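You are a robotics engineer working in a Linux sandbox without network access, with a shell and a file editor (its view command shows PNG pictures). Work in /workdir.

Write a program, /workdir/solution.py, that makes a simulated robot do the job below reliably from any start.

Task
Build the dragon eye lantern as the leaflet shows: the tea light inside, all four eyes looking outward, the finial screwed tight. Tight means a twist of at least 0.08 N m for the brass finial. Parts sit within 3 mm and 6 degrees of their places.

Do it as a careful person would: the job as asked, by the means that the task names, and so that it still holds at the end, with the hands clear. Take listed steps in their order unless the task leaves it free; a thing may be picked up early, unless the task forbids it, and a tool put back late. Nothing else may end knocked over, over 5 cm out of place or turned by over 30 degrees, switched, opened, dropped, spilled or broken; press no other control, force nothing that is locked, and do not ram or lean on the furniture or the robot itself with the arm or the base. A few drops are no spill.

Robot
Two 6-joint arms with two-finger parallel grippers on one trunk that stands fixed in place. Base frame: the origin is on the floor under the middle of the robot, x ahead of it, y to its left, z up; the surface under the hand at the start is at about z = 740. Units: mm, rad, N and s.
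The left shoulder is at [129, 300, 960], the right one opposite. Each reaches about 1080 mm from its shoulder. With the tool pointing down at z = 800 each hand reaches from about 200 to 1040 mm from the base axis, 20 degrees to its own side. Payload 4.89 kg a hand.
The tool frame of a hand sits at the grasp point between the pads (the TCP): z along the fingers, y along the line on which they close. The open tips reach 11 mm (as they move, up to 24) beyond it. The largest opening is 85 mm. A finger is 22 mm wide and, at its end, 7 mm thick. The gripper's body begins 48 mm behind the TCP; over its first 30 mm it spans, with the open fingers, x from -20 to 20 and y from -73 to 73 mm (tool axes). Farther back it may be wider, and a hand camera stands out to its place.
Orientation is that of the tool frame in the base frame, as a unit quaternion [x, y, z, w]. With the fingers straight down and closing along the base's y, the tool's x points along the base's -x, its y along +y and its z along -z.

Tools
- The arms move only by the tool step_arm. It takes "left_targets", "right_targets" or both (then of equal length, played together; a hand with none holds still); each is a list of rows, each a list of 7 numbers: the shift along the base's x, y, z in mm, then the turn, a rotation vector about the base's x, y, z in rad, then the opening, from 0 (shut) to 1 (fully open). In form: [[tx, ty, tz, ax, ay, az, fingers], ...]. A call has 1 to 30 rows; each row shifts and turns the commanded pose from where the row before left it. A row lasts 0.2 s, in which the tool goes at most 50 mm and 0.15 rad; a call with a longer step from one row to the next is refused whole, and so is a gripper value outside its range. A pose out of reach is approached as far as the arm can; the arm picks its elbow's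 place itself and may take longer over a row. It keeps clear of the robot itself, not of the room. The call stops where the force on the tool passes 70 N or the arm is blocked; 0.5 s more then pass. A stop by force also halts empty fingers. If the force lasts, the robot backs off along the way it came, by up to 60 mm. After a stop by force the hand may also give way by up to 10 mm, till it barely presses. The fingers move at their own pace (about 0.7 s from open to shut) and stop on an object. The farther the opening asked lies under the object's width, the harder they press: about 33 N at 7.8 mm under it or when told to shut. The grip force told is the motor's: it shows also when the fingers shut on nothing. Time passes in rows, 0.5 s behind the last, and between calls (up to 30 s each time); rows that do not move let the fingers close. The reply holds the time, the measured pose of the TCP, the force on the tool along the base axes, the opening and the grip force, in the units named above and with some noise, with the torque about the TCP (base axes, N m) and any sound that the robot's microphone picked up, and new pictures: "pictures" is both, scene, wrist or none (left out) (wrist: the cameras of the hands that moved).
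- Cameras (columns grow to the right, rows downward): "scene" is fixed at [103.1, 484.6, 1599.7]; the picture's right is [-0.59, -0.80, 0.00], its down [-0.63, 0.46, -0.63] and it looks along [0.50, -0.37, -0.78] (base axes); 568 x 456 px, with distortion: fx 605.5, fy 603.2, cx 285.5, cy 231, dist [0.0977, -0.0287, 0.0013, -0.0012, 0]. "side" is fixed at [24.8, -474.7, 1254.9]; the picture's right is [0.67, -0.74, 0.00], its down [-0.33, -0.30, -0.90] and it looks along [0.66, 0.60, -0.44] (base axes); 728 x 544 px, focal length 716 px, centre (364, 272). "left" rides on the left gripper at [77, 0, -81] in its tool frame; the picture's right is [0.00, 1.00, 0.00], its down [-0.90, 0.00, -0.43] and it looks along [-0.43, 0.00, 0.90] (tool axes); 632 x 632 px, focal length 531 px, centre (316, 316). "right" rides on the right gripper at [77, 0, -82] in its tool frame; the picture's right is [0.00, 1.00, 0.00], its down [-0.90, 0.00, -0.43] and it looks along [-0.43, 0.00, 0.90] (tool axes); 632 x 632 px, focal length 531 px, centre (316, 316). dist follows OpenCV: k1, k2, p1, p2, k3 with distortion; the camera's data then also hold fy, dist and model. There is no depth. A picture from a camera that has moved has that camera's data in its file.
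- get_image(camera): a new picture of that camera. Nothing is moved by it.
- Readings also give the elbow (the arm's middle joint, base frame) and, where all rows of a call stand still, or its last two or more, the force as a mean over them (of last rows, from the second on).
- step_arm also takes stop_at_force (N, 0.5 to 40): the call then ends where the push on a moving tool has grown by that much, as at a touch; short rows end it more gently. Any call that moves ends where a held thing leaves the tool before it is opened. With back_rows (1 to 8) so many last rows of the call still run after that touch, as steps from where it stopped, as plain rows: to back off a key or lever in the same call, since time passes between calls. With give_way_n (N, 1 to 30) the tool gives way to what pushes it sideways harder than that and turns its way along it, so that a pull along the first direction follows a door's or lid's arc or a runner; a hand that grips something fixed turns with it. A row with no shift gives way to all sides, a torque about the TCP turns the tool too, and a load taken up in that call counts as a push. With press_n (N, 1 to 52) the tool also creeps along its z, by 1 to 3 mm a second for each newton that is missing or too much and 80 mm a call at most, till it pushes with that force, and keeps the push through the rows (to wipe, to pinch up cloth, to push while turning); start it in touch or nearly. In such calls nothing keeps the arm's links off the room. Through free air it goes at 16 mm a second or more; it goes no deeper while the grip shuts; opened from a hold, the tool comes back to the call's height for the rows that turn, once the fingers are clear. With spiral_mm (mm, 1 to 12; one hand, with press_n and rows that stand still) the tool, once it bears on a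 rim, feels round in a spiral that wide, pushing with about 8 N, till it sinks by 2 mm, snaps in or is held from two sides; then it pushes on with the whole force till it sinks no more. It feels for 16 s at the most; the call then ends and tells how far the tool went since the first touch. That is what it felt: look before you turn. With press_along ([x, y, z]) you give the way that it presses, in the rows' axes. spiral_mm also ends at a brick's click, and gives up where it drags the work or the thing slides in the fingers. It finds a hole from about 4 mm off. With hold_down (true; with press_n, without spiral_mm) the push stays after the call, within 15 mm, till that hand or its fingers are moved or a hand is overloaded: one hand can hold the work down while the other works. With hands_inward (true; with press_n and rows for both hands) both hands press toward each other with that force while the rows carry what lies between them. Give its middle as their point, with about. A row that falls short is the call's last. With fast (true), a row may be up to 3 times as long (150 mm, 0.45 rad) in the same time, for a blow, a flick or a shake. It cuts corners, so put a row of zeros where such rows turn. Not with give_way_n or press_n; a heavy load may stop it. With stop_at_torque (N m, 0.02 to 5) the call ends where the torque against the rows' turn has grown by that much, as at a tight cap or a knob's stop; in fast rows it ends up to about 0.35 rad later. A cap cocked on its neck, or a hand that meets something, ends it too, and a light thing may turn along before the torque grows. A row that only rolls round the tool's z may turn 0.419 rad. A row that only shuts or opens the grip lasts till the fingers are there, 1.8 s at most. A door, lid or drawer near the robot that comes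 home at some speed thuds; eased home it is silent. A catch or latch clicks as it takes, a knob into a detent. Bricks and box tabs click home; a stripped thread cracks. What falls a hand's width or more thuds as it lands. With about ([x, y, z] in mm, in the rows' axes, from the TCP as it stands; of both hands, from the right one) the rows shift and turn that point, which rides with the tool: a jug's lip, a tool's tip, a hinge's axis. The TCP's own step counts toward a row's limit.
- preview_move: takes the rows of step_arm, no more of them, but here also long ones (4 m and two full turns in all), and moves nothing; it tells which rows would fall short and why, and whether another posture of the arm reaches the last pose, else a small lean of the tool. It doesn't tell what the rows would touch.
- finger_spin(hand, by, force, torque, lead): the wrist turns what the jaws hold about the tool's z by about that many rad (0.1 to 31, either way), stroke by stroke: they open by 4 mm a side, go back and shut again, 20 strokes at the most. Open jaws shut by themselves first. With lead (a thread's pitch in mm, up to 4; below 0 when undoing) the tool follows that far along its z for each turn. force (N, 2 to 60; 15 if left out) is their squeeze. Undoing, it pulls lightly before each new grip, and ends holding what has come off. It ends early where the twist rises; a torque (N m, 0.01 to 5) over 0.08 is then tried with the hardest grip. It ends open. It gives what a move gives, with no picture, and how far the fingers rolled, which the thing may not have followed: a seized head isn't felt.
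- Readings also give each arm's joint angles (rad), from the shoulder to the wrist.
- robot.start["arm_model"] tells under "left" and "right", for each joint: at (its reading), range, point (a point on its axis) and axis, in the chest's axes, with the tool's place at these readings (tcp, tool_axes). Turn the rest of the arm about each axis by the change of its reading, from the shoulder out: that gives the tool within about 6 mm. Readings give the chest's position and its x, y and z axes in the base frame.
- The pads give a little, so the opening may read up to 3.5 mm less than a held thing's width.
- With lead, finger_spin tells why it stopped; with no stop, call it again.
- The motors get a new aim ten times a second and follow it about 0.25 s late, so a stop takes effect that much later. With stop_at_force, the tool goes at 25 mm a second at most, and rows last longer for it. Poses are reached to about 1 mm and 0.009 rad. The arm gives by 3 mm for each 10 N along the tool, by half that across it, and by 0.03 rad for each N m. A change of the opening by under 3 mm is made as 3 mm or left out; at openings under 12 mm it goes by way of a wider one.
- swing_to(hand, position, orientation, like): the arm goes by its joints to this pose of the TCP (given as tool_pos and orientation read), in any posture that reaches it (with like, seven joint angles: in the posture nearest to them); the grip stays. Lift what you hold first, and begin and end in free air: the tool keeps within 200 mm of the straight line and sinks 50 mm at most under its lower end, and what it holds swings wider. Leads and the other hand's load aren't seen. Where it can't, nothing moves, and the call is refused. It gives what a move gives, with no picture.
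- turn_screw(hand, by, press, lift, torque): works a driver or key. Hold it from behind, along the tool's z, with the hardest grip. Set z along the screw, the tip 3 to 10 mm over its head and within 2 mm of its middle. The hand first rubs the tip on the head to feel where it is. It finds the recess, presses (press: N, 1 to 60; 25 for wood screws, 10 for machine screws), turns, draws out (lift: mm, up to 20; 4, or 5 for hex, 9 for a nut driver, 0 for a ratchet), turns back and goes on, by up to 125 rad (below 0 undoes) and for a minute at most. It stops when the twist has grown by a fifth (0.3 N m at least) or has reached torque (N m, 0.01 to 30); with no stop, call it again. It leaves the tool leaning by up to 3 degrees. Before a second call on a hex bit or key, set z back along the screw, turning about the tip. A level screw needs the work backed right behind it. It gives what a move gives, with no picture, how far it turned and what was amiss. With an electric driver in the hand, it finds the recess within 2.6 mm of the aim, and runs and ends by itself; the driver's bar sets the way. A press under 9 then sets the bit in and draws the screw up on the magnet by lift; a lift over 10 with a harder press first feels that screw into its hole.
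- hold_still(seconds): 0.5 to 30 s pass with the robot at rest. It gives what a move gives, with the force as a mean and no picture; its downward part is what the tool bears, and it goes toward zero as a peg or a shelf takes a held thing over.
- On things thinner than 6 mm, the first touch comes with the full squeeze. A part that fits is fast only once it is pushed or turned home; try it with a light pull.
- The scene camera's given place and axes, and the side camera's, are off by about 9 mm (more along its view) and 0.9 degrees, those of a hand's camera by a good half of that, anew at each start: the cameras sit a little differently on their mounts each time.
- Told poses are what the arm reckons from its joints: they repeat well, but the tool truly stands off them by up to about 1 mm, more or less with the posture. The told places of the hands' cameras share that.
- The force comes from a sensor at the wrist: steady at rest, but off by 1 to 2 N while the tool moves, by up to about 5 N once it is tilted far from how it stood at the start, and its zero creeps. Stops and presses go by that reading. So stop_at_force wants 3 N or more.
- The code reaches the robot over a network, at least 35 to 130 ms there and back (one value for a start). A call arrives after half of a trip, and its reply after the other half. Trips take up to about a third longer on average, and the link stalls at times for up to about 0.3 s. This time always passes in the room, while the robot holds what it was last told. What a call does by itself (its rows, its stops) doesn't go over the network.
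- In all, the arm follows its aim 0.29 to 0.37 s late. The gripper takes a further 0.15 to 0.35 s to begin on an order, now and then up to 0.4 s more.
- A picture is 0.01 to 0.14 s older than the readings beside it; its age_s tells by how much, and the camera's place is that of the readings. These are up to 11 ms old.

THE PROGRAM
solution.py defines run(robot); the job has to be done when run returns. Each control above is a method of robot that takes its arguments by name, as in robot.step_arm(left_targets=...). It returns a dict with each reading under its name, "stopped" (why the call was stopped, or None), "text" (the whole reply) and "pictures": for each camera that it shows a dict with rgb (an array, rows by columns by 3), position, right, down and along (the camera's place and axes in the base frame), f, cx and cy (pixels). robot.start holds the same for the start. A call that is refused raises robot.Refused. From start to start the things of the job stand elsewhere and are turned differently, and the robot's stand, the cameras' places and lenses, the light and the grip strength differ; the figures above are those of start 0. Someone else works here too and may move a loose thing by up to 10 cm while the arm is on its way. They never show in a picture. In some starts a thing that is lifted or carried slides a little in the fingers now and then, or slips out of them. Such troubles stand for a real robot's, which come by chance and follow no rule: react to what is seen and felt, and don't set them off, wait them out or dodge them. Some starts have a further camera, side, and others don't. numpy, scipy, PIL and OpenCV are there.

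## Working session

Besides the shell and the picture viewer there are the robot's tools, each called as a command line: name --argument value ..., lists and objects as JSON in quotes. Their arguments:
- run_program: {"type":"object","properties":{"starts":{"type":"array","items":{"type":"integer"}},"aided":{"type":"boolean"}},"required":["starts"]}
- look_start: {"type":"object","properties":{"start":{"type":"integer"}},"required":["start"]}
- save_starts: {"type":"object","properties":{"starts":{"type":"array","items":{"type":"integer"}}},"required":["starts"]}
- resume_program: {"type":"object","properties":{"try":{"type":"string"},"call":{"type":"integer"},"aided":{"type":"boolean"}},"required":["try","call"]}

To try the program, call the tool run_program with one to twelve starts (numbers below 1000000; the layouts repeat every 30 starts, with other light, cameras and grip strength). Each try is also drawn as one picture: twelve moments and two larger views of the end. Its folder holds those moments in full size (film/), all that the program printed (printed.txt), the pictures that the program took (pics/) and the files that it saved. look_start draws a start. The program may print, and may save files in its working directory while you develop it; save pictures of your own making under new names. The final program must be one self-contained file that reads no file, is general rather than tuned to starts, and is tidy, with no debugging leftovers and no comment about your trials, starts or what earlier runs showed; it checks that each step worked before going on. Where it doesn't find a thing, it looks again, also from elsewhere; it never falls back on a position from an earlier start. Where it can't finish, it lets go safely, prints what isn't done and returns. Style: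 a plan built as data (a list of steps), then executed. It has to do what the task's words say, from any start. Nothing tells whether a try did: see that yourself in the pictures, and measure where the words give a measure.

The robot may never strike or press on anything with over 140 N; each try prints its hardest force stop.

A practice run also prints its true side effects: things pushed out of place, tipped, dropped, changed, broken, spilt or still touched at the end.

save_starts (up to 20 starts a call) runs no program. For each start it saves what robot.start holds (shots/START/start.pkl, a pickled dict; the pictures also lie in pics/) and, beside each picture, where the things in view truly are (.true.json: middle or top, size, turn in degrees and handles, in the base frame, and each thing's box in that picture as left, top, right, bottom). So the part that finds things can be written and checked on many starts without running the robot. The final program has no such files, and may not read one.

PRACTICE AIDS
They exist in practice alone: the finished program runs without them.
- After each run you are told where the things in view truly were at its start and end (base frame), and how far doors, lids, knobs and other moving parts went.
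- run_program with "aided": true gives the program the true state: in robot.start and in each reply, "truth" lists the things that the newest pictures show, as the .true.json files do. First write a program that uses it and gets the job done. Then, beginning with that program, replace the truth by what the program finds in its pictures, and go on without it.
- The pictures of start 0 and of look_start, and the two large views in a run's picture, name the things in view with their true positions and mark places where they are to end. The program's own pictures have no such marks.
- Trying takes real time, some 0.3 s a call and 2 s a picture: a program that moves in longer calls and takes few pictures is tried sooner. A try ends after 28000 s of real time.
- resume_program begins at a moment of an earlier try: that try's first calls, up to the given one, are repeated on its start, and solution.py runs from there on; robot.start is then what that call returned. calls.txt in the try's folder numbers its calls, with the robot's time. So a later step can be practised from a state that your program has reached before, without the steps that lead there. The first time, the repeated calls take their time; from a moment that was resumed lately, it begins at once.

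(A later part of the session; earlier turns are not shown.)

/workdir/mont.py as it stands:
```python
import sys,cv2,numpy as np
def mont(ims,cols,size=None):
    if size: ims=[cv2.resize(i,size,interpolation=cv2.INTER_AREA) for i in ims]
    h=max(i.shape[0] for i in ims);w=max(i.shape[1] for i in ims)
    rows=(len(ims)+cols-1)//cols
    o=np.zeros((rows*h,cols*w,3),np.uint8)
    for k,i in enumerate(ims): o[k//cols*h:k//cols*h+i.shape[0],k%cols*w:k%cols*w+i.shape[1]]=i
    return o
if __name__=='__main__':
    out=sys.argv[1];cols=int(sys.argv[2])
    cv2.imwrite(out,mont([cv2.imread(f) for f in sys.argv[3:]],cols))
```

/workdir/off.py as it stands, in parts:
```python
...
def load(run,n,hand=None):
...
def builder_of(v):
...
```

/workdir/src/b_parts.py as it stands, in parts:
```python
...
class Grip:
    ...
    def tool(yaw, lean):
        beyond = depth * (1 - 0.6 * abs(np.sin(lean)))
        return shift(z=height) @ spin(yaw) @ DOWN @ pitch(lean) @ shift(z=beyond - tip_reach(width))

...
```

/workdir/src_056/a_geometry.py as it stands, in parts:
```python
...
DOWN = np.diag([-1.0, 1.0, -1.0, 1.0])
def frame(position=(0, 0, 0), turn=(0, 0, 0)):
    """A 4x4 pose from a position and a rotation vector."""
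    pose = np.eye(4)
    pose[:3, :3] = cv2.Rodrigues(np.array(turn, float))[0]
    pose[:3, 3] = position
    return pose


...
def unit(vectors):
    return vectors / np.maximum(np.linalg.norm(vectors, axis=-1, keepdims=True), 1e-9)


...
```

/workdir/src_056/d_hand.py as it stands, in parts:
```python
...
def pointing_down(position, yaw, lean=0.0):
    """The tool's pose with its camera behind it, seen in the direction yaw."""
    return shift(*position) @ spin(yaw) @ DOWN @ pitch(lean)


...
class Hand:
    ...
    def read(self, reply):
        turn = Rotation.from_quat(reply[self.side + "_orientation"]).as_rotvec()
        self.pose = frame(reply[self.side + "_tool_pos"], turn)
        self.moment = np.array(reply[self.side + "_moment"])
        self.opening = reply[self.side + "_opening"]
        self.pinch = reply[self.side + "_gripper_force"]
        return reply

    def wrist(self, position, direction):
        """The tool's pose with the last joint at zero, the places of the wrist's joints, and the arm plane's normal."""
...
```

View /workdir/runs/060_start123/film.png

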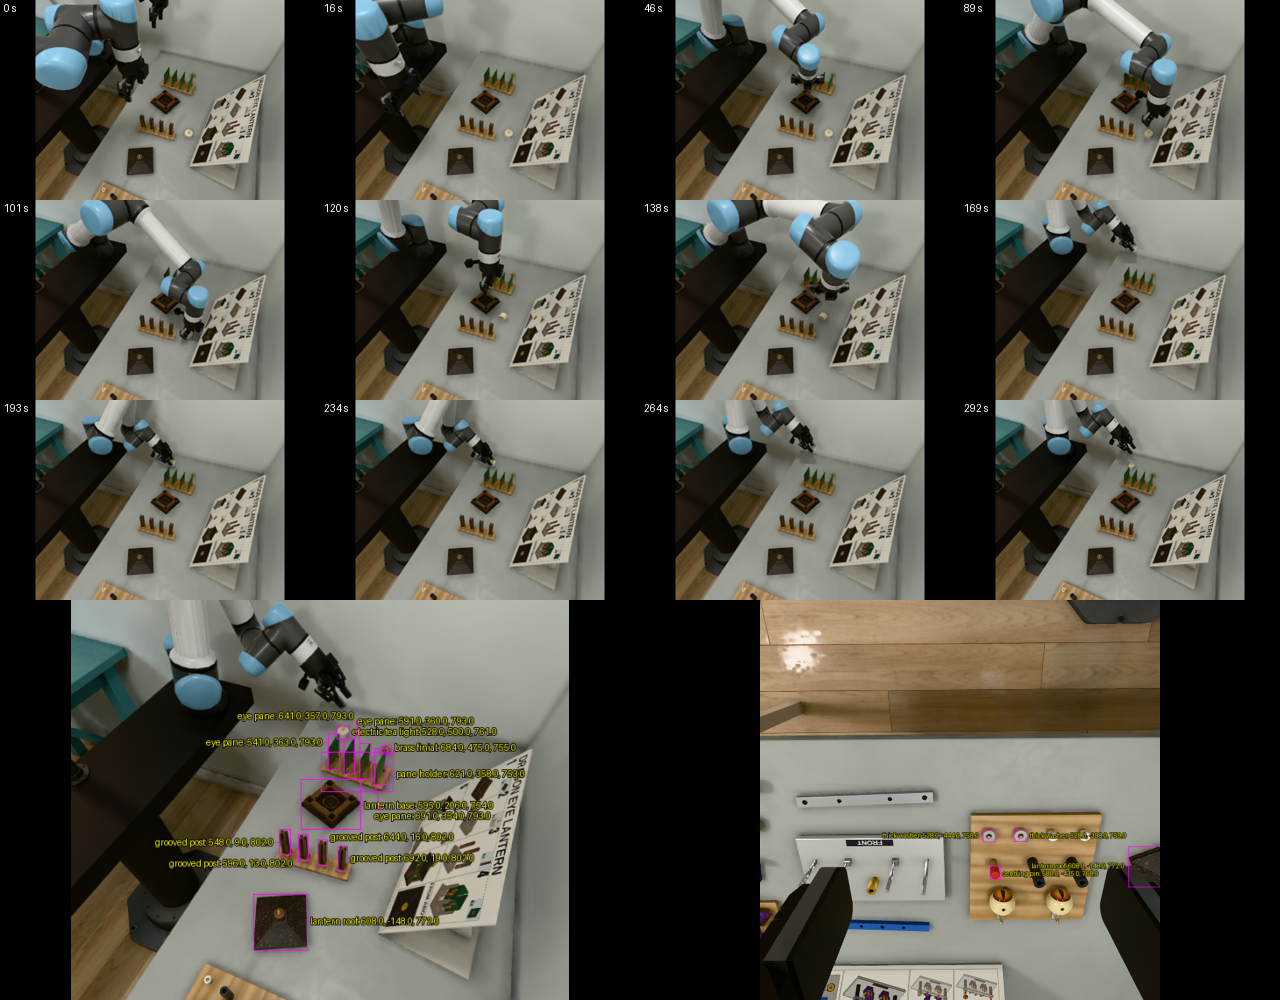

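```bash
cd /workdir && cat off.py | head -60; cat build.sh; cat x_res.py; cat x_drop.py; cat t_plan.py | head -60; cat rep.sh
```

```text
# dev-only: load the sources and saved views offline
import pickle,glob,sys,time
for f in sorted(glob.glob('/workdir/src/[a-z]_*.py')): exec(open(f).read())
from mont import mont
np.set_printoptions(precision=2,suppress=True,linewidth=200)
def pp(T): return f'{T[:3,3]} rot {np.degrees(turn_of(T))}'
class FakeHand: pass
def load(run,n,hand=None):
    f=glob.glob(f'/workdir/runs/{run:03d}_*/v_{n:03d}_*')[0] if isinstance(run,int) else glob.glob(f'{run}/v_{n:03d}_*')[0]
    d=pickle.load(open(f,'rb'))
    if 'png' in d: d['rgb']=cv2.imdecode(d['png'],1)
    h=hand
    if h is None: h=FakeHand();h.mount=d['mount'];h.mount_error=d['err']
    if not hasattr(h,'grey'):
        if 'grey' in d: h.grey=d['grey']
        else:
            h.opening=85;h.grey=View(h,pickle.load(open('/workdir/shots/%s/start.pkl'%f.split('start')[1].split('/')[0],'rb'))['pictures']['left']).table_grey()
    h.opening=d['w'];v=View(h,d);v.d=d;v.name=f.split('/')[-1];return v
def overlay(v,items,k=2,crop=None,others=()):
    im=cv2.resize((255*(v.image[...,::-1]/255)**.7).astype(np.uint8),None,fx=k,fy=k,interpolation=cv2.INTER_CUBIC)
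    for sh,T in items:
        pts,px,n=v.edge_samples(sh,T,others)
        if not len(pts): continue
        off,c=v.find_edges(px,n,1.5)
        for a,o,cc in zip(px,off,c): cv2.circle(im,tuple(np.round(((a+.5)*k-.5)*8).astype(int)),8,(0,255,0) if abs(o)<.8 and cc>6 else (0,0,255),-1,cv2.LINE_AA,3)
    cv2.putText(im,v.name,(5,15),0,0.5,(0,0,255),1)
    return im if crop is None else im[crop[1]*k:crop[3]*k,crop[0]*k:crop[2]*k]
NAMES={'lantern base':BASE,'electric tea light':LIGHT,'grooved post':POST,'eye pane':PANE,'lantern roof':ROOF,'brass finial':FINIAL,'post holder':POST_HOLDER,'pane holder':PANE_HOLDER,'leaflet':LEAFLET}
def true_pose(t):
    p=frame([*t['centre'][:2],t['foot_top_z'][0]],[0,0,np.radians(t['yaw'])])
    return p@shift(y=-93) if t['name']=='leaflet' else p
def survey(run,calibrated=True):
    h=FakeHand();v=load(run,11);h.mount=v.hand.mount;h.mount_error=v.hand.mount_error if calibrated else np.eye(4)
    vs=[load(run,n,h) for n in range(12)];T={}
    for v in vs:
        for t in v.d['truth']:
            if t['name'] in NAMES: T[t['name'],round(t['centre'][0]/5)]=Thing(NAMES[t['name']],true_pose(t))
    return vs,list(T.values())
RUNS=sorted(glob.glob('/workdir/runs/009_*')+glob.glob('/workdir/runs/010_*'))
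def classmap(v):
    pal=np.array([[128,128,128],[40,40,40],[20,60,120],[90,170,230],[0,200,0],[0,220,255],[255,255,255]]);c=v.colours
    n=c.sum(0);im=np.tensordot(c.astype(float),pal,(0,0))/np.maximum(n,1)[...,None];im[n==0]=(255,0,255);return im.astype(np.uint8)
KINDS={k.name:k for k in list(globals().values()) if isinstance(k,Kind)}
def things_of(v):
    S=v.d['state'];th=[Thing(KINDS[n],p,None,seat) for n,p,_,seat,_ in S['things']]
    for t,(n,p,host,seat,lost) in zip(th,S['things']): t.host=None if host is None else th[host];t.lost=lost
    if S['load'] is not None: th[S['load']].pose=v.tool@S['held']
    return th
def show(run,ns,out='v/a.png',cols=2,k=1,crop=None):
    ims=[]
    for n in ns:
        v=load(run,n);th=[t for t in things_of(v) if not t.lost]
        im=cv2.resize((255*(v.image[...,::-1]/255)**.7).astype(np.uint8),None,fx=k,fy=k,interpolation=cv2.INTER_CUBIC)
        for t in th:
            pts,px,nr=v.edge_samples(t.shape,t.pose,[o for o in th if o is not t])
            if not len(pts): continue
            off,c=v.find_edges(px,nr,1.5)
            for a,o,cc in zip(px,off,c): cv2.circle(im,tuple(np.round(((a+.5)*k-.5)*8).astype(int)),5,(0,255,0) if abs(o)<.8 and cc>6 else (0,0,255),-1,cv2.LINE_AA,3)
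        if crop is not None: im=im[crop[1]*k:crop[3]*k,crop[0]*k:crop[2]*k].copy()
        cv2.putText(im,v.name,(5,15),0,0.5,(0,0,255),1);ims.append(im)
#!/bin/bash
cd /workdir && cat src/[a-z]_*.py dev_hooks.py "$@" > solution.py && python -c "import ast;ast.parse(open('solution.py').read())"
def run(robot):
    here=np.array(robot.start['left_tool_pos'])
    path=min((f'/workdir/st_{s}.pkl' for s in (113,116,117)),key=lambda p:np.linalg.norm(pickle.load(open(p,'rb'))['aim'][:3,3]-here))
    b=restore(robot,path);b.hand.aim=b.hand.pose
    try: b.build()
    except Exception: print(traceback.format_exc()[-400:])
    judge(b.robot)

# dev-only: lets parts fall at random moments of the carry
_rng=[None];_todo={}
_put=Builder.put
def _put_drop(s,host,step):
    if _rng[0] is None:
        _rng[0]=np.random.default_rng(int(abs(s.base.pose[0,3]*7+s.base.pose[1,3]*13)//20)+DROP_SEED)
        for k,n in ((LIGHT,1),(POST,4),(PANE,4),(ROOF,1),(FINIAL,1)): _todo[k]=int(_rng[0].integers(n)) if _rng[0].random()<DROP_P else -1
    k=s.load.kind;_todo[k]-=1
    if _todo[k]==-1:
        f=_rng[0].random();f=max(0,2*f-1)**2*DROP_FAR
        goal=s.hand.aim.copy();goal[:2,3]+=f*(host.pose[:2,3]-goal[:2,3])
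        s.travel(goal);g=s.hand.grip
        log(f'DROP {k.name} at {f:.2f} {pp(s.hand.pose@s.held)}');print(f'(test drop of the {k.name})')
        s.hand.set_grip(min(s.width+10,85));s.hand.play([STILL]*3);s.hand.set_grip(g);s.hand.play([STILL]*3)
        s.check('drop')
    return _put(s,host,step)
Builder.put=_put_drop
DROP_SEED=11;DROP_P=0.7;DROP_FAR=0.6
exec(open('off.py').read())
# 116: the search again
for n0 in (99,104,116):
    R='runs/056_start116';v=load(R,n0);vs=[v]+[load(R,n0+k,v.hand) for k in (1,2)];b=builder_of(v);t=b.bench.first(FINIAL);t.host=t.seat=None
    ok=b.bench.spot(t,vs,AROUND+t.middle*(1,1,0),1.45,True);print('116',n0,ok,t.middle,np.degrees(lean_of(t.pose)),flush=True)
# 113 and 117: planning
for R,n,k in (('runs/056_start113',17,LIGHT),('runs/056_start117',89,FINIAL)):
    b=builder_of(load(R,n));t=b.bench.first(k);t0=time.time()
    class Done(Exception): pass
    def pick(part,grip):
        c,like,op=b.best_pick(part,part.pose,grip);T=off_table(part.pose@like@grip.tool,grip.width,op);print(' pick',pp(T@DOWN),'lean',np.degrees(lean_of(T@DOWN)),'lowest',lowest(hand_shape(round(op)),T))
    def set_down(g): print(' set down',pp(g[0]),np.degrees(lean_of(g[0])));t.pose=g[0]
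    b.pick,b.set_down=pick,set_down
    step=[s for s in PLAN if s.part is k][0];goals=[b.base.pose@s for s in step.seats]
    for _ in range(4):
        if np.isfinite(b.best_grip(t,t.pose,goals,True)[0]): print(R,'ready');break
        print(R,b.stage(t,goals),f'{time.time()-t0:.0f}s',flush=True)
#!/bin/bash
for d in /workdir/runs/$1_*; do echo "== $(basename $d) $(grep -c 'feel .*touch' $d/log.txt) touches, $(grep -c PUT $d/log.txt) puts"; grep -E "TROUBLE|JUDGE|Error|DROP" $d/log.txt | sed 's/<run_path>.Trouble: //; s/stopped in //; s/(left hand)//; s/; the commanded pose is now the measured one//' | cut -c1-200 | uniq -c | head -${2:-6}; done
```

```bash
cd /workdir && grep -v "preview" runs/060_start122/log.txt | cut -c1-200 | sed -n '/DROP/,$p' | head -120; cat runs/060_start122/printed.txt
```

```text
DROP tea light at 0.29 [515.11 114.69 869.37] rot [ -0.08  -0.18 -35.02]
  grip 48 call 38 t=110.4 p=[515.9 114.1 898.6] F=[ 0.3 -0.4  0.4] M=[0.06 0.03 0.  ] w=48.3 gf=0.0 stop=None ['heard: thud']
  grip 33.5 call 40 t=113.2 p=[515.9 114.1 898.6] F=[ 0.4 -0.6  0.3] M=[0.08 0.03 0.  ] w=33.2 gf=0.0 stop=None []
TROUBLE the tea light slipped out of the fingers n139 e0.72 t0.69 c0.81
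  grip 46 call 42 t=116.1 p=[515.9 114.1 898.6] F=[ 0.3 -0.2  0.3] M=[0.04 0.04 0.01] w=46.4 gf=0.2 stop=None []
FIND tea light
  look 14 call 45 t=119.5 at [442.53 114.79 994.22] rot [ 0.1  -0.04  0.05]
  look 15 call 47 t=123.0 at [ 528.65  146.29 1029.48] rot [-14.85  22.01  67.43]
  look 16 call 49 t=128.0 at [ 526.39   82.14 1029.15] rot [ 15.15  22.09 -67.64]
    seated tea light False None
    candidates tea light ['1.11 [520. 115. 740.] 0', '0.00 [466.   4. 740.] 0', '0.00 [469.   4. 740.] 0', '0.00 [567.   4. 740.] 0']
    candidates tea light ['2.39 [515. 106. 758.] 98', '2.31 [514. 105. 760.] 95', '1.97 [510. 118. 760.] 123', '1.86 [509. 118. 762.] 122']
    candidates tea light ['2.19 [512. 107. 765.] 80', '2.14 [511. 106. 769.] 94', '2.07 [512. 107. 768.] 93', '2.04 [516. 105. 768.] 89']
    candidates tea light ['0.47 [510. 100. 818.] 127', '0.11 [558.  20. 845.] 128', '0.08 [600. 164. 823.] 86', '0.07 [558.  35. 830.] 124']
    candidates tea light ['0.60 [510. 105. 862.] 91', '0.40 [409. -13. 865.] 93', '0.39 [512. 103. 860.] 91', '0.34 [408. -15. 862.] 88']
    fit tea light n188 e0.78 t0.78 c0.94 [-0.07 -0.02  0.14] [ 0.22 -0.13 -0.16]
    spot tea light True n188 e0.78 t0.78 c0.94 [513.74 105.39 759.89] rot [ 43.35 118.32 115.42]
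== call 49 t=128.0 cpu=105
PICK tea light [513.74 105.39 759.89] rot [ 43.35 118.32 115.42] grip [12.72  0.   23.86] rot [ 0.   44.69  0.  ]
  look 17 call 72 t=160.7 at [523.8  126.28 893.48] rot [ -49.47  -32.66 -108.69]
    fit tea light n122 e0.83 t0.81 c0.99 [-0.26 -0.01 -0.09] [-0.12 -0.06 -0.87]
  look 18 call 75 t=166.7 at [523.65 126.29 815.36] rot [ -49.9  -32.3 -109.6]
    fit tea light n180 e0.77 t0.80 c0.50 [-0.09 -0.85 -0.75] [ 2.54 -1.32  0.76]
  grip 33.5 call 79 t=174.4 p=[523.1 125.5 771. ] F=[ 1.4 -1.1  0.6] M=[ 0.16  0.13 -0.13] w=37.3 gf=14.2 stop=None []
  look 19 call 82 t=177.8 at [522.72 125.76 899.51] rot [ -46.94  -30.9  -109.89]
    load n112 e0.81 t0.81 c0.54 [ 0.31  0.1  -0.25] [ 0.   -0.   -0.02] held [-6.58  0.22 25.08] rot [  0.02 -44.69   0.01]
SET DOWN
  feel 4N to 756.5 call 90 t=194.4 p=[491.2 162.9 764.1] F=[3.8 3.5 0.3] M=[-0.46  0.42  0.53] w=37.3 gf=14.3 stop=row 13 : touch []
  grip 46 call 91 t=195.9 p=[491.2 162.9 764.1] F=[ 4.2  3.4 -0.1] M=[-0.44  0.44  0.55] w=46.4 gf=0.1 stop=None []
== call 93 t=199.1 cpu=108
PICK tea light [480. 170. 740.] rot [  0.   0. -30.] grip [ 0.    0.   29.29] rot [0. 0. 0.]
  look 20 call 95 t=202.4 at [480.23 169.16 892.44] rot [  0.05   0.17 -14.85]
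    fit tea light n114 e0.95 t0.96 c0.95 [ 0.93 -0.73  0.02] [0.   0.   0.02]
  look 21 call 98 t=208.3 at [480.76 168.77 814.18] rot [  0.05   0.21 -14.85]
    fit tea light n156 e0.84 t0.84 c0.91 [-0.25  0.1   0.14] [0.   0.   0.07]
  grip 33.5 call 102 t=215.5 p=[480.7 168.5 769.8] F=[-0.1 -0.1  0.9] M=[ 0.   -0.02  0.  ] w=37.3 gf=13.2 stop=None []
  look 22 call 105 t=219.0 at [480.88 168.87 898.19] rot [  0.05   0.2  -14.85]
    load n139 e0.77 t0.75 c0.75 [-0.32  0.15  1.05] [-0.05 -0.24 -0.  ] held [ 0.58  0.06 28.59] rot [-0.01 -0.25  0.  ]
== call 105 t=219.0 cpu=109
PUT
  look 23 call 107 t=222.4 at [643.49 140.97 896.64] rot [ -0.09   0.2  -30.08]
    load n138 e0.72 t0.69 c0.77 [ 0.14 -0.01 -0.62] [-0.02 -0.01 -0.  ] held [ 0.45  0.13 29.21] rot [ 0.   -0.27  0.  ]
    fit base n811 e0.83 t0.84 c0.96 [-0.19 -0.07 -0.13] [ 0.    0.   -0.02]
  look 24 call 110 t=229.9 at [643.17 141.19 807.13] rot [ -0.08   0.21 -30.08]
    load n139 e0.82 t0.81 c0.65 [-0.37  0.16  0.79] [-0.08 -0.14  0.  ] held [ 0.85  0.08 28.42] rot [ 0.   -0.43  0.  ]
    fit base n1073 e0.87 t0.86 c0.96 [-0.2   0.07  0.22] [0.   0.   0.01]
    home [ 0.53 -0.    0.3 ] [0.41 0.15 0.31] [-0.3  -0.23 -0.08]
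  feel 5N to 773.3 call 115 t=239.0 p=[643.9 141.  783.5] F=[ 0.2 -0.1  0.3] M=[0.02 0.02 0.  ] w=37.3 gf=14.0 stop=row 14 : touch []
  look 25 call 116 t=239.0 at [644.1  140.83 783.51] rot [ -0.05   0.13 -30.07]
    load n138 e0.87 t0.84 c0.45 [-0.03  0.02  0.27] [-0.12 -0.22 -0.  ] held [ 0.89  0.08 28.15] rot [-0.01 -0.68  0.  ]
  look 26 call 119 t=243.4 at [643.67 140.72 896.76] rot [  0.03   0.62 -30.07]
    load n139 e0.74 t0.69 c0.72 [ 0.33 -0.09 -0.78] [ 0.04  0.06 -0.  ] held [ 0.55  0.16 28.93] rot [-0.01 -0.61  0.  ]
    fit base n807 e0.84 t0.85 c0.96 [ 0.19 -0.23 -0.22] [ 0.    0.   -0.03]
  look 27 call 122 t=250.9 at [643.87 139.81 806.87] rot [  0.03   0.62 -30.07]
    load n138 e0.83 t0.81 c0.70 [-0.3   0.09  0.67] [-0.04 -0.07  0.  ] held [ 0.87  0.08 28.27] rot [-0.01 -0.69  0.  ]
    fit base n1084 e0.85 t0.85 c0.94 [-0.04  0.16 -0.01] [0.   0.   0.02]
    home [0.27 0.56 0.59] [0.23 0.6  0.59] [-0.08 -0.08  0.04]
  feel 6N to 773.1 call 127 t=260.1 p=[643.9 141.1 782.3] F=[ 0.2 -0.4  0.6] M=[0.07 0.02 0.  ] w=37.3 gf=13.1 stop=row 15 : touch []
  grip 46 call 128 t=261.6 p=[643.8 141.1 782.3] F=[ 0.2 -0.4  0.9] M=[0.05 0.02 0.  ] w=45.9 gf=0.0 stop=None []
  grip 85.0 call 131 t=266.6 p=[644.3 140.9 892.5] F=[ 0.3 -0.3 -0.1] M=[ 0.04  0.05 -0.01] w=85.3 gf=0.1 stop=None []
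  look 28 call 132 t=266.6 at [644.49 140.71 892.58] rot [  0.02   0.61 -30.06]
    fit base n918 e0.82 t0.83 c0.96 [ 0.17 -0.02  0.07] [ 0.    0.   -0.01]
    fit tea light n116 e0.78 t0.80 c0.87 [ 0.6  -0.13  0.29] [-0.02  0.17 -0.01]
== call 132 t=266.6 cpu=114
PICK post [471.04   5.33 752.3 ] rot [  0.12   0.07 -88.01] grip [ 0.    0.   88.41] rot [0. 0. 0.]
  look 29 call 134 t=270.2 at [470.59   5.26 893.12] rot [-0.01 -0.11  1.77]
    fit post holder n265 e0.84 t0.84 c0.93 [ 0.08 -0.09 -0.15] [0.   0.   0.04]
    fit post n253 e0.83 t0.78 c1.00 [-0.15 -0.52  0.04] [-0.23  0.01 -0.45]
  grip 7.0 call 138 t=278.0 p=[471.5   5.  841.2] F=[ 0.2 -0.2  1.1] M=[0.06 0.01 0.02] w=15.9 gf=23.3 stop=None []
  look 30 call 141 t=281.5 at [471.57   5.21 958.  ] rot [-0.45  0.12  1.75]
    load n247 e0.84 t0.81 c1.00 [-0.05  0.41 -0.59] [0.3  0.13 0.02] held [ 0.42  0.41 89.75] rot [-0.3   0.12 -0.02]
== call 141 t=281.5 cpu=116
DROP post at 0.07 [481.49  13.68 868.05] rot [-0.16  0.24  1.85]
  grip 26 call 143 t=285.9 p=[483.3  13.5 957.8] F=[-0.3 -0.4  0.1] M=[ 0.05 -0.05  0.  ] w=26.5 gf=0.1 stop=None ['heard: thud']
  grip 7.0 call 145 t=289.0 p=[482.5  13.9 957.7] F=[-0.2 -0.1  0.2] M=[ 0.02 -0.05  0.  ] w=6.5 gf=0.0 stop=None []
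TROUBLE the post slipped out of the fingers n247 e0.84 t0.81 c1.00
  grip 24 call 147 t=291.8 p=[482.5  14.  957.7] F=[-0.1 -0.3  0.2] M=[ 0.05 -0.03  0.  ] w=23.5 gf=0.0 stop=None []
FIND post
  look 31 call 151 t=294.9 at [409.    13.42 995.2 ] rot [ 0.1  -0.02 -0.16]
  look 32 call 153 t=298.3 at [ 495.4    44.32 1029.9 ] rot [-15.12  22.    67.41]
  look 33 call 155 t=303.3 at [ 492.83  -19.17 1029.6 ] rot [ 14.99  22.11 -67.86]
    seated post False None
    candidates post ['0.72 [347.  88. 740.] 0', '0.64 [337. 141. 740.] 0', '0.61 [341. 127. 740.] 0', '0.61 [339. 130. 740.] 0']
    candidates post ['1.26 [493.  18. 736.] 14', '1.23 [502.  15. 721.] 5', '1.19 [462.   2. 732.] 47', '1.09 [481.   8. 741.] 23']
    candidates post ['1.15 [495.  14. 752.] 0', '1.13 [496.  14. 757.] 0', '1.11 [464.   3. 757.] 48', '1.11 [476.  11. 762.] 25']
    candidates post ['1.29 [354.  11. 828.] 7', '1.06 [352. 168. 825.] 97', '1.04 [468.  11. 811.] 98', '1.02 [360. 164. 824.] 65']
    candidates post ['1.48 [353.  21. 832.] 15', '1.46 [ 341. -130.  853.] 66', '1.43 [354.  13. 839.] 14', '1.43 [ 336. -126.  843.] 57']
    spot post False n926 e0.29 t0.34 c0.93 BAD [481.89  13.58 868.05] rot [-0.16  0.24  1.85]
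  look 34 call 157 t=337.1 at [ 449.56  398.42 1080.45] rot [-0.04 -0.14 -0.16]
  look 35 call 159 t=339.7 at [ 680.63  398.59 1079.83] rot [-0.13 -0.19 -0.24]
  look 36 call 161 t=342.5 at [ 680.57  129.   1080.46] rot [-0.13 -0.21 -0.22]
  look 37 call 163 t=345.3 at [ 640.55 -110.83 1079.78] rot [-0.06  0.36 -0.18]
  look 38 call 165 t=347.7 at [ 451.16 -130.87 1080.56] rot [-0.07  0.01 -0.04]
  look 39 call 167 t=350.5 at [ 450.61  129.5  1079.91] rot [ 0.12  0.04 -0.05]
    candidates post ['1.41 [880. -97. 756.] 6', '1.36 [ 884. -128.  766.] 38', '1.23 [ 901. -106.  739.] 35', '1.15 [ 930. -133.  735.] 37']
  look 40 call 169 t=380.2 at [792.53 -32.82 966.17] rot [ -3.39 -10.86 -34.12]
  look 41 call 171 t=382.6 at [743.54 -95.09 932.31] rot [ -0.2  -22.8    0.03]
  look 42 call 173 t=385.6 at [807.45  24.06 931.86] rot [-11.48 -21.04 -56.29]
    seated post False None
    candidates post ['0.68 [ 895. -154.  740.] 0', '0.66 [ 897. -152.  740.] 0', '0.63 [ 898. -151.  740.] 0', '0.61 [ 904. -104.  740.] 0']
    candidates post ['1.46 [ 900. -172.  754.] 69', '1.35 [ 892. -169.  768.] 67', '1.34 [ 924. -164.  731.] 48', '1.23 [ 910. -176.  745.] 58']
    candidates post ['1.44 [868. -88. 782.] 103', '1.40 [872. -82. 781.] 100', '1.37 [ 899. -165.  762.] 65', '1.33 [ 895. -167.  764.] 65']
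    candidates post ['1.31 [ 940. -134.  808.] 63', '1.30 [ 942. -135.  808.] 65', '1.22 [ 940. -136.  810.] 66', '1.05 [ 930. -110.  817.] 63']
    candidates post ['0.72 [1024. -184.  848.] 61', '0.64 [867. -49. 866.] 62', '0.53 [848. -66. 854.] 32', '0.45 [1025. -127.  853.] 63']
    spot post False n140 e0.29 t0.31 c0.75 BAD [481.89  13.58 868.05] rot [-0.16  0.24  1.85]
  look 43 call 175 t=420.3 at [ 588.15 -327.15 1030.7 ] rot [-15.17  22.18  67.58]
  look 44 call 177 t=425.4 at [ 548.21 -290.05  995.36] rot [  0.17   0.18 -68.8 ]
  look 45 call 179 t=427.8 at [ 484.08 -295.99  966.03] rot [ -3.51 -10.94 -34.45]
    seated post False None
    candidates post ['0.24 [ 580. -423.  740.] 0', '0.17 [ 582. -426.  740.] 0', '0.16 [ 577. -358.  740.] 0', '0.16 [ 582. -425.  740.] 0']
    candidates post ['1.22 [ 588. -377.  723.] 17', '0.69 [ 591. -377.  732.] 27', '0.68 [ 583. -438.  731.] 20', '0.62 [ 582. -432.  736.] 11']
    candidates post ['0.00 [ 510. -203.  772.] 0', '0.00 [ 513. -214.  764.] 0', '0.00 [ 514. -207.  764.] 0', '0.00 [ 516. -214.  764.] 0']
    candidates post ['0.00 [ 693. -214.  814.] 0', '0.00 [ 693. -214.  814.] 0', '0.00 [ 693. -211.  814.] 0', '0.00 [ 693. -214.  814.] 0']
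    candidates post ['0.48 [ 396. -421.  839.] 34', '0.46 [ 398. -421.  841.] 34', '0.46 [ 391. -407.  834.] 32', '0.45 [ 391. -403.  830.] 30']
    spot post False n202 e0.30 t0.31 c0.75 BAD [481.89  13.58 868.05] rot [-0.16  0.24  1.85]
TROUBLE the post is nowhere to be seen n202 e0.30 t0.31 c0.75 BAD
FIND post
  look 46 call 182 t=460.1 at [409.37  13.08 994.57] rot [-0.05  0.   -0.1 ]
  look 47 call 184 t=463.5 at [ 495.14   44.78 1029.29] rot [-15.02  21.89  67.67]
  look 48 call 186 t=468.5 at [ 492.98  -20.31 1029.22] rot [ 15.11  22.18 -67.59]
(test drop of the tea light)
Trouble: the tea light slipped out of the fingers.
(test drop of the post)
Trouble: the post slipped out of the fingers.
Trouble: the post is nowhere to be seen.
Trouble: the post is nowhere to be seen.
Trouble: the post is nowhere to be seen.
Trouble: the post is nowhere to be seen.
Trouble: the post is nowhere to be seen.
Trouble: the post is not where it should be.
Trouble: the post is nowhere to be seen.
Not done: post, pane, roof, finial
```

```bash
cd /workdir && export OMP_NUM_THREADS=1 && sed -n 60,90p off.py && cat > t.py <<'E'
exec(open('off.py').read())
b=builder_of(load('runs/060_start123',19));h=b.hand
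def elbow(tool):
    _,j,ac=h.wrist(tool[:3,3],tool[:3,2]);arm=j[2]-h.shoulder;L=np.linalg.norm(arm)
    al=(425**2-392**2+L*L)/(2*L);return h.shoulder+al*unit(arm)+np.sqrt(max(425**2-al*al,0))*unit(np.cross(arm,ac)),j,ac
print(h.shoulder,b.bench.wall)
print(elbow(pointing_down((504.7,520.7,1074.9),0)))
for p in ((520,509.1,786.8),(519.3,508.4,892.4),(521.5,496.5,782.6),(519.1,522.8,892),(519.1,522.8,778)):
    print(p,*elbow(frame(p,np.radians([0,-44.7,0]))@DOWN))
for p in ((450,400,1080),(680,400,1080),(450,500,900),(400,520,800),(600,520,800),(800,520,800)):
    print(p,elbow(pointing_down(p,0))[0])
E
python t.py
```

```text
        cv2.putText(im,v.name,(5,15),0,0.5,(0,0,255),1);ims.append(im)
    cv2.imwrite(out,mont(ims,cols))
def builder_of(v):
    S=v.d['state'];b=Builder.__new__(Builder);b.misses=[];b.bench=Bench();b.bench.things=th=things_of(v);b.bench.clutter=S['clutter'].copy();b.bench.wall=S.get('wall',665)
    h=b.hand=Hand.__new__(Hand);h.clears_robot=lambda *p:True;h.side,h.sign,h.shoulder='left',1,np.array([60.,420,960]);h.mount,h.mount_error,h.grey,h.aim,h.grip=S['mount'],S['err'],S['grey'],S['aim'],S['grip']
    for t in th:
        for step in PLAN+RETURNS:
            for s in step.seats:
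                if t.seat is not None and t.kind is step.part and np.allclose(s,t.seat): t.seat=s
    b.load=None if S['load'] is None else th[S['load']];b.held,b.width=S['held'],S['width'];b.base=[t for t in th if t.kind is BASE][0]
    return b
[ 60. 420. 960.] 654
(array([  17.94,  391.37, 1381.94]), array([[ 504.7 ,  520.7 , 1316.9 ],
       [ 417.97,  470.93, 1316.9 ],
       [ 354.76,  581.08, 1316.9 ]]), array([-0.5 ,  0.87,  0.  ]))
(520, 509.1, 786.8) [ 264.95  605.23 1282.97] [[349.78 509.1  958.81]
 [290.74 453.42 900.39]
 [203.6  545.81 900.39]] [-0.69  0.73  0.  ]
(519.3, 508.4, 892.4) [ 114.92  463.58 1379.18] [[ 349.08  508.4  1064.41]
 [ 290.03  452.73 1005.98]
 [ 202.91  545.13 1005.98]] [-0.69  0.73  0.  ]
(521.5, 496.5, 782.6) [ 278.7   603.26 1274.98] [[351.28 496.5  954.61]
 [290.89 443.75 894.85]
 [207.34 539.4  894.85]] [-0.66  0.75  0.  ]
(519.1, 522.8, 892) [ 113.45  466.01 1379.11] [[ 348.88  522.8  1064.01]
 [ 291.29  464.19 1007.02]
 [ 200.7   553.2  1007.02]] [-0.71  0.7   0.  ]
(519.1, 522.8, 778) [ 264.9   620.33 1273.86] [[348.88 522.8  950.01]
 [291.29 464.19 893.02]
 [200.7  553.2  893.02]] [-0.71  0.7   0.  ]
(450, 400, 1080) [ -56.    380.09 1366.91]
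(680, 400, 1080) [ 175.18  437.8  1368.71]
(450, 500, 900) [  33.4   398.74 1383.63]
(400, 520, 800) [  91.    438.22 1383.48]
(600, 520, 800) [ 227.54  492.37 1343.82]
(800, 520, 800) [ 351.83  511.09 1255.24]
```

```bash
cd /workdir && grep -v "preview\|candidates" runs/060_start129/log.txt | cut -c1-200 | sed -n '/DROP pane/,$p' | head -150; cat runs/060_start129/printed.txt
```

```text
DROP pane at 0.00 [557.08 402.12 868.67] rot [   2.17   -2.98 -109.59]
  grip 14 call 207 t=406.8 p=[552.  404.  955.8] F=[ 0.3  0.2 -0.2] M=[-0.05  0.02  0.01] w=14.0 gf=0.0 stop=None ['heard: thud']
  grip 0.0 call 209 t=409.6 p=[552.  404.  955.8] F=[ 0.5  0.2 -0.4] M=[-0.03  0.06 -0.01] w=0.0 gf=35.1 stop=None []
TROUBLE the pane slipped out of the fingers n167 e0.47 t0.58 c0.85
  grip 12 call 211 t=412.3 p=[552.  404.  955.7] F=[ 0.4  0.7 -0.3] M=[-0.1   0.04  0.  ] w=11.9 gf=0.0 stop=None []
FIND pane
  look 49 call 214 t=416.4 at [479.84 403.77 994.9 ] rot [-0.26  0.32  0.11]
  look 50 call 216 t=419.8 at [ 564.39  372.32 1029.75] rot [ 15.03  22.05 -67.58]
  look 51 call 218 t=424.8 at [526.46 334.37 993.73] rot [ 0.1   0.07 68.69]
    seated pane False None
    spot pane False n326 e0.43 t0.40 c0.65 [557.08 402.12 868.77] rot [   2.17   -2.98 -109.59]
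  look 52 call 220 t=457.9 at [ 449.57  399.15 1079.42] rot [-0.22  0.3   0.28]
  look 53 call 222 t=460.5 at [ 680.05  399.53 1079.07] rot [-0.19 -0.11 -0.15]
  look 54 call 224 t=463.2 at [ 679.66  129.01 1079.59] rot [ 0.2   0.03 -0.05]
  look 55 call 226 t=466.0 at [ 639.42 -110.97 1079.15] rot [-0.06 -0.02  0.02]
  look 56 call 228 t=468.4 at [ 449.83 -130.67 1079.36] rot [-0.08  0.04  0.04]
  look 57 call 230 t=471.1 at [ 449.49  129.53 1079.24] rot [-0.07  0.22 -0.19]
  look 58 call 232 t=504.0 at [478.36 404.64 993.47] rot [ 0.27 -0.18 -0.25]
  look 59 call 234 t=507.4 at [ 564.7   373.78 1030.17] rot [ 14.97  22.06 -67.72]
  look 60 call 236 t=512.4 at [526.91 335.72 993.67] rot [-0.01  0.04 68.82]
    seated pane True pane holder
== call 236 t=512.4 cpu=268
PICK pane [555.67 402.6  751.67] rot [   3.06   -5.21 -109.83] grip [ 0.   0.  88.5] rot [  0.   0. 180.]
  look 61 call 238 t=520.4 at [549.3  405.52 892.44] rot [-4.74 -2.74 69.96]
    fit pane holder n466 e0.78 t0.77 c0.85 [0.07 0.12 0.15] [0.   0.   0.07]
    fit pane n178 e0.64 t0.70 c0.82 [ 0.39 -0.14 -0.07] [-0.93 -2.46 -0.14]
  grip -5.0 call 242 t=528.1 p=[549.4 404.9 838.8] F=[-0.7  0.8 -0.1] M=[-0.08 -0.03 -0.04] w=3.8 gf=38.5 stop=None []
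  look 62 call 245 t=531.4 at [549.42 404.44 954.78] rot [-4.88 -3.21 69.95]
    load n167 e0.44 t0.50 c0.79 [0.95 0.07 1.  ] [ 0.19 -0.29  0.18] held [-0.41 -0.96 86.45] rot [ -0.46  -0.33 179.85]
== call 245 t=531.4 cpu=269
PUT
  look 63 call 247 t=537.2 at [522.17 186.98 955.98] rot [ -0.04  -0.02 -65.11]
    load n167 e0.47 t0.59 c0.91 [-0.04 -0.21 -0.64] [-0.11  0.05  0.01] held [-0.58 -1.09 87.08] rot [ -0.59  -0.47 179.83]
    fit base n524 e0.74 t0.73 c0.99 [ 0.15 -0.99  0.16] [0.   0.   0.04]
    fit post n102 e0.78 t0.82 c0.89 [0.03 0.29 0.03] [-0.09 -0.54 -0.04]
    fit post n30 e0.85 t0.83 c0.50 [ 0.    0.05 -0.01] [-0.08 -0.34 -0.02]
  look 64 call 250 t=541.4 at [521.36 187.11 948.68] rot [  0.3    0.41 -65.08]
    load n166 e0.48 t0.64 c0.87 [ 0.03 -0.21 -0.8 ] [-0.09  0.02  0.01] held [-0.79 -1.15 87.88] rot [ -0.71  -0.56 179.83]
    fit base n530 e0.76 t0.73 c0.99 [0.07 0.   0.05] [ 0.    0.   -0.06]
    fit post n104 e0.72 t0.78 c0.90 [-0.17  0.29  0.01] [-0.28 -0.57 -0.1 ]
    fit post n0 e0.00 t0.00 c0.00 unseen [0. 0. 0.] [0. 0. 0.]
    home [-0.35  0.22  0.53] [0.01 0.35 0.53] [-0.08  0.24  0.24]
  feel 7N to 847.4 call 255 t=554.7 p=[520.6 186.8 855.4] F=[ 0.2 -0.2  0.2] M=[-0.02 -0.01  0.01] w=3.8 gf=39.4 stop=row 26 : touch []
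  grip 12 call 256 t=556.1 p=[520.6 186.8 855.4] F=[ 0.1 -0.4  0.2] M=[0.03 0.01 0.01] w=11.9 gf=0.0 stop=None []
  grip 85.0 call 259 t=560.9 p=[520.4 186.9 895.7] F=[ 0.6  0.5 -0.9] M=[-0.07  0.08 -0.01] w=85.0 gf=0.0 stop=None []
  look 65 call 260 t=560.9 at [520.37 186.78 895.99] rot [  0.25   0.34 -65.11]
    fit base n552 e0.82 t0.79 c0.97 [-0.58 -0.1   0.01] [ 0.    0.   -0.04]
    fit pane n123 e0.51 t0.55 c0.78 [-0.2   0.18 -0.08] [-0.38 -0.43  0.4 ]
    fit post n151 e0.74 t0.78 c0.86 [-0.17  0.41  0.17] [-0.16 -0.56 -0.16]
    fit post n129 e0.95 t0.94 c0.67 [-0.15  0.01 -0.  ] [-0.24 -0.68  0.05]
    fit post n129 e0.89 t0.85 c0.88 [ 0.13  0.06 -0.12] [-0.12 -0.5  -0.15]
    fit post n167 e0.96 t0.87 c0.97 [-0.04 -0.03 -0.1 ] [-0.4  -0.54  0.05]
== call 260 t=560.9 cpu=275
PICK pane [603.61 386.33 751.71] rot [   1.02   -3.49 -109.63] grip [ 0.   0.  88.5] rot [0. 0. 0.]
  look 66 call 262 t=565.5 at [600.01 390.37 892.83] rot [   0.92   -3.42 -109.8 ]
    fit pane holder n534 e0.55 t0.55 c0.94 [-0.4  -1.25 -0.07] [ 0.    0.   -0.09]
    fit pane n180 e0.84 t0.86 c0.90 [-0.    0.35 -0.04] [-0.62 -1.06  0.17]
  grip -5.0 call 266 t=575.8 p=[597.4 386.7 839.8] F=[ 0.4  0.5 -0.5] M=[-0.08  0.02 -0.01] w=3.8 gf=38.9 stop=None []
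  look 67 call 269 t=579.1 at [597.41 387.02 956.23] rot [   2.4    -3.89 -109.78]
    load n143 e0.43 t0.51 c0.65 [ -1.87  -4.58 -14.69] [-3.66  1.32 -0.19] held [ -4.61  -1.2  102.92] rot [-0.   -3.9  -0.07]
== call 269 t=579.1 cpu=279
PUT
  look 68 call 271 t=585.1 at [499.86 132.67 972.99] rot [-0.82  3.69 24.9 ]
    load n145 e0.44 t0.54 c0.63 [0.01 0.04 0.57] [-0.    0.02  0.12] held [ -4.6   -1.17 102.35] rot [-0.01 -3.88 -0.19]
    fit base n420 e0.85 t0.85 c0.95 [-0.97  0.98 -0.05] [0.   0.   0.21]
    fit post n0 e0.00 t0.00 c0.00 unseen [0. 0. 0.] [ 0.  0. -0.]
    fit post n93 e0.94 t0.95 c0.96 [-0.04  0.07  0.01] [0.23 0.09 0.03]
  look 69 call 274 t=588.3 at [499.86 133.34 963.68] rot [-0.85  3.7  24.9 ]
    load n142 e0.45 t0.54 c0.64 [ 0.14  0.1  -0.95] [ 0.07 -0.11  0.07] held [ -4.83  -1.14 103.29] rot [-0.02 -4.01 -0.25]
    fit base n425 e0.86 t0.86 c0.95 [ 0.18 -0.11 -0.01] [ 0.    0.   -0.18]
    fit post n0 e0.00 t0.00 c0.00 unseen [0. 0. 0.] [ 0.  0. -0.]
    fit post n93 e0.94 t0.95 c0.93 [-0.01  0.06 -0.01] [0.21 0.08 0.03]
    home [0.01 0.12 0.58] [-0.39 -0.11  0.59] [ 0.12 -0.23 -0.2 ]
  feel 7N to 862.8 call 279 t=596.4 p=[500.7 132.2 937.1] F=[ 1.1  0.1 -0.1] M=[-0.01  0.15  0.01] w=3.8 gf=38.9 stop=row 10 : touch []
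  look 70 call 280 t=596.4 at [500.45 132.17 937.22] rot [-0.83  3.75 24.4 ]
    load n133 e0.49 t0.49 c0.67 [ 0.12 -0.1   0.69] [-0.02 -0.04  0.11] held [ -4.86  -1.28 102.6 ] rot [ 0.02 -4.04 -0.36]
  look 71 call 283 t=600.5 at [500.6  133.54 971.57] rot [-0.88  4.2  24.4 ]
    load n147 e0.54 t0.54 c0.68 [-1.15 -0.25  0.37] [-0.17  0.72  0.02] held [ -3.68  -1.04 102.32] rot [-0.13 -3.31 -0.39]
    fit base n417 e0.84 t0.84 c0.95 [ 0.1   0.39 -0.02] [ 0.    0.   -0.01]
    fit post n0 e0.00 t0.00 c0.00 unseen [0. 0. 0.] [ 0.  0. -0.]
    fit post n91 e0.97 t0.97 c0.95 [-0.02  0.02  0.01] [0.2  0.06 0.03]
  look 72 call 286 t=603.7 at [500.2  133.25 963.48] rot [-0.76  3.22 24.41]
    load n147 e0.50 t0.55 c0.70 [-0.17  0.05  0.13] [0.05 0.11 0.03] held [ -3.54  -0.92 102.19] rot [-0.22 -3.23 -0.43]
    fit base n427 e0.87 t0.87 c0.95 [-0.25 -0.32  0.03] [ 0.    0.   -0.02]
    fit post n0 e0.00 t0.00 c0.00 unseen [0. 0. 0.] [ 0.  0. -0.]
    fit post n94 e0.95 t0.95 c0.94 [-0.01  0.06 -0.01] [0.22 0.13 0.02]
    home [0.33 0.64 0.73] [0.55 0.5  0.73] [ 0.08  0.12 -0.  ]
  feel 8N to 861.9 call 291 t=611.8 p=[500.5 132.9 937.2] F=[0.5 0.3 0.5] M=[-0.07  0.08  0.  ] w=3.8 gf=38.6 stop=row 10 : touch []
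  look 73 call 292 t=611.8 at [500.27 132.62 937.05] rot [-0.77  3.24 24.41]
    load n138 e0.52 t0.47 c0.67 [-0.05 -0.02 -0.07] [0.   0.04 0.01] held [ -3.49  -0.91 102.26] rot [-0.23 -3.19 -0.44]
  look 74 call 295 t=615.7 at [499.69 132.36 972.49] rot [-0.77  3.21 24.44]
    load n150 e0.59 t0.58 c0.70 [-0.51 -0.15  0.21] [-0.06  0.31  0.06] held [ -2.95  -0.83 102.09] rot [-0.31 -2.89 -0.5 ]
    fit base n420 e0.85 t0.86 c0.95 [-0.07 -0.05 -0.03] [0.   0.   0.07]
    fit post n0 e0.00 t0.00 c0.00 unseen [0. 0. 0.] [0. 0. 0.]
    fit post n91 e0.95 t0.95 c0.96 [-0.02  0.03  0.01] [0.19 0.09 0.02]
  look 75 call 298 t=619.0 at [499.49 132.47 963.48] rot [-1.21  2.63 24.39]
    load n151 e0.63 t0.55 c0.69 [-0.07 -0.01  0.45] [-0.01  0.05  0.02] held [ -2.86  -0.82 101.65] rot [-0.32 -2.84 -0.52]
    fit base n429 e0.90 t0.89 c0.91 [0.14 0.03 0.01] [ 0.    0.   -0.04]
    fit post n0 e0.00 t0.00 c0.00 unseen [0. 0. 0.] [0. 0. 0.]
    fit post n95 e0.95 t0.94 c0.83 [-0.02  0.04  0.  ] [ 0.22  0.09 -0.01]
    home [-0.22  0.   -0.37] [-0.43  0.36 -0.38] [-0.2  -0.11  0.08]
  feel 9N to 861.1 call 303 t=627.0 p=[500.8 133.5 937.4] F=[0.6 0.4 0.2] M=[-0.06  0.08  0.01] w=3.8 gf=39.0 stop=row 10 : touch []
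  look 76 call 304 t=627.0 at [500.66 133.48 937.37] rot [-1.21  2.64 24.4 ]
    load n143 e0.57 t0.51 c0.66 [-0.1   0.06 -0.14] [ 0.05  0.05 -0.02] held [ -2.79  -0.72 101.79] rot [-0.39 -2.82 -0.51]
  look 77 call 307 t=631.0 at [500.45 132.7  971.75] rot [-0.7   2.68 24.42]
    load n154 e0.63 t0.63 c0.72 [-0.44 -0.2   2.17] [-0.11  0.32  0.06] held [-2.21 -0.73 99.65] rot [-0.42 -2.48 -0.57]
    fit base n421 e0.84 t0.85 c0.94 [0.01 0.19 0.01] [0.   0.   0.03]
    fit post n0 e0.00 t0.00 c0.00 unseen [0. 0. 0.] [0. 0. 0.]
    fit post n94 e0.94 t0.94 c0.95 [-0.09  0.06  0.03] [ 0.23  0.08 -0.01]
  look 78 call 310 t=634.3 at [499.82 132.82 960.54] rot [-1.05  2.29 24.4 ]
    load n154 e0.64 t0.59 c0.72 [ 0.11  0.06 -0.63] [-0.    0.02  0.02] held [ -2.36  -0.71 100.27] rot [-0.42 -2.47 -0.59]
    fit base n435 e0.86 t0.86 c0.94 [-0.29 -0.3   0.01] [0.   0.   0.01]
    fit post n27 e0.95 t0.93 c0.94 [-0.01  0.09  0.01] [ 0.08  0.19 -0.01]
    fit post n96 e0.91 t0.92 c0.97 [-0.08  0.1   0.02] [0.21 0.13 0.03]
    home [-0.5  -0.22 -0.41] [-0.58 -0.09 -0.42] [-0.08 -0.04  0.1 ]
  feel 10N to 859.6 call 315 t=642.5 p=[499.1 131.3 937. ] F=[-0.1  0.5 -0.9] M=[-0.06 -0.02 -0.01] w=3.8 gf=39.4 stop=row 10 : touch []
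  look 79 call 316 t=642.5 at [498.96 130.93 937.18] rot [-1.04  2.26 24.4 ]
    load n145 e0.57 t0.56 c0.74 [ 0.03 -0.03  0.63] [-0.02  0.   -0.03] held [-2.36 -0.76 99.64] rot [-0.4  -2.45 -0.56]
  look 80 call 319 t=646.5 at [499.51 132.23 969.73] rot [-1.04  2.3  24.39]
    load n155 e0.60 t0.58 c0.75 [-1.26 -0.53 -1.08] [-0.36  0.83  0.03] held [ -1.04  -0.72 100.78] rot [-0.43 -1.55 -0.59]
    fit base n424 e0.89 t0.89 c0.94 [ 0.05 -0.02  0.01] [ 0.    0.   -0.06]
    fit post n26 e0.92 t0.93 c0.90 [-0.03  0.18  0.02] [ 0.07  0.29 -0.03]
    fit post n95 e0.95 t0.95 c0.91 [-0.04  0.07 -0.01] [ 0.21  0.16 -0.03]
  look 81 call 322 t=649.7 at [499.58 132.49 962.07] rot [-0.48  1.43 24.4 ]
    load n156 e0.64 t0.62 c0.77 [-0.08  0.01  0.4 ] [0.02 0.07 0.03] held [ -0.96  -0.67 100.38] rot [-0.47 -1.49 -0.62]
    fit base n436 e0.90 t0.89 c0.93 [ 0.27  0.26 -0.02] [0.   0.   0.03]
    fit post n28 e0.93 t0.92 c0.79 [-0.05  0.15  0.01] [ 0.13  0.17 -0.02]
    fit post n98 e0.96 t0.96 c0.94 [-0.17  0.15 -0.  ] [ 0.28  0.14 -0.07]
    home [ 0.63 -0.54  0.09] [ 0.78 -1.08  0.1 ] [0.31 0.09 0.15]
  feel 11N to 859.8 call 327 t=658.1 p=[502.1 130.7 936.1] F=[ 0.5  0.2 -1.3] M=[-0.02  0.08  0.  ] w=3.8 gf=38.8 stop=row 10 : touch []
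  look 82 call 328 t=658.1 at [501.59 130.65 936.43] rot [-0.64  1.74 24.38]
    load n147 e0.57 t0.51 c0.77 [-0.04 -0.05  1.8 ] [-0.04  0.03 -0.05] held [-0.85 -0.71 98.58] rot [-0.44 -1.45 -0.57]
  look 83 call 331 t=662.1 at [499.34 132.39 968.65] rot [-0.58  0.79 23.95]
    load n147 e0.56 t0.53 c0.78 [-1.27 -0.7  -8.38] [-0.48  0.85  0.03] held [  0.46  -0.78 106.98] rot [-0.36 -0.47 -0.61]
    fit base n428 e0.87 t0.87 c0.97 [-0.16 -0.11 -0.03] [ 0.    0.   -0.02]
    fit post n29 e0.97 t0.92 c0.90 [-0.1   0.14 -0.  ] [ 0.2   0.03 -0.05]
    fit post n98 e0.96 t0.95 c0.95 [-0.08  0.05  0.  ] [0.21 0.14 0.03]
  look 84 call 334 t=665.0 at [499.31 132.26 968.6 ] rot [-0.51  0.3  23.96]
    load n154 e0.59 t0.60 c0.76 [-0.78 -0.32  3.75] [-0.2   0.49  0.01] held [  1.33  -0.78 103.24] rot [-0.38  0.05 -0.62]
    fit base n428 e0.88 t0.88 c0.96 [ 0.02 -0.08  0.04] [0.   0.   0.01]
    fit post n29 e1.00 t1.00 c0.90 [-0.09  0.19  0.  ] [ 0.19  0.14 -0.06]
    fit post n102 e0.94 t0.94 c0.97 [-0.09  0.08 -0.  ] [0.22 0.16 0.02]
    home [-0.52 -0.    0.32] [-0.72  0.13  0.32] [-0.07 -0.12 -0.2 ]
  feel 12N to 862.7 call 339 t=673.5 p=[498.8 132.7 934.7] F=[ 0.4  0.8 -0.3] M=[-0.09  0.03  0.  ] w=3.8 gf=39.2 stop=row 11 : touch []
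  look 85 call 340 t=673.5 at [498.83 132.72 935.02] rot [-0.42 -0.24 23.94]
    load n144 e0.57 t0.53 c0.80 [0.02 0.   3.69] [ 0.02  0.01 -0.06] held [ 1.3  -0.82 99.55] rot [-0.4   0.06 -0.56]
TROUBLE the pane does not go in n144 e0.57 t0.53 c0.80
PUT
  look 86 call 344 t=682.1 at [599.47 385.41 968.13] rot [   1.38   -2.47 -110.01]
    load n166 e0.63 t0.51 c0.89 [1.46 4.11 1.89] [ 2.8  -1.1   0.19] held [ 5.65 -0.77 97.64] rot [-0.5   3.07 -0.61]
(test drop of the post)
Trouble: the post slipped out of the fingers.
(test drop of the pane)
Trouble: the pane slipped out of the fingers.
Trouble: the pane does not go in.
Trouble: the pane does not sit right in the fingers.
Trouble: the pane is not where it should be.
Trouble: the pane does not sit right in the fingers.
Trouble: the pane is not where it should be.
Trouble: the pane does not sit right in the fingers.
Trouble: the pane is not where it should be.
Trouble: the pane cannot be taken where it lies.
Trouble: the pane cannot be taken where it lies.
Trouble: the pane cannot be taken where it lies.
Trouble: the pane cannot be taken where it lies.
Not done: pane, roof, finial
```

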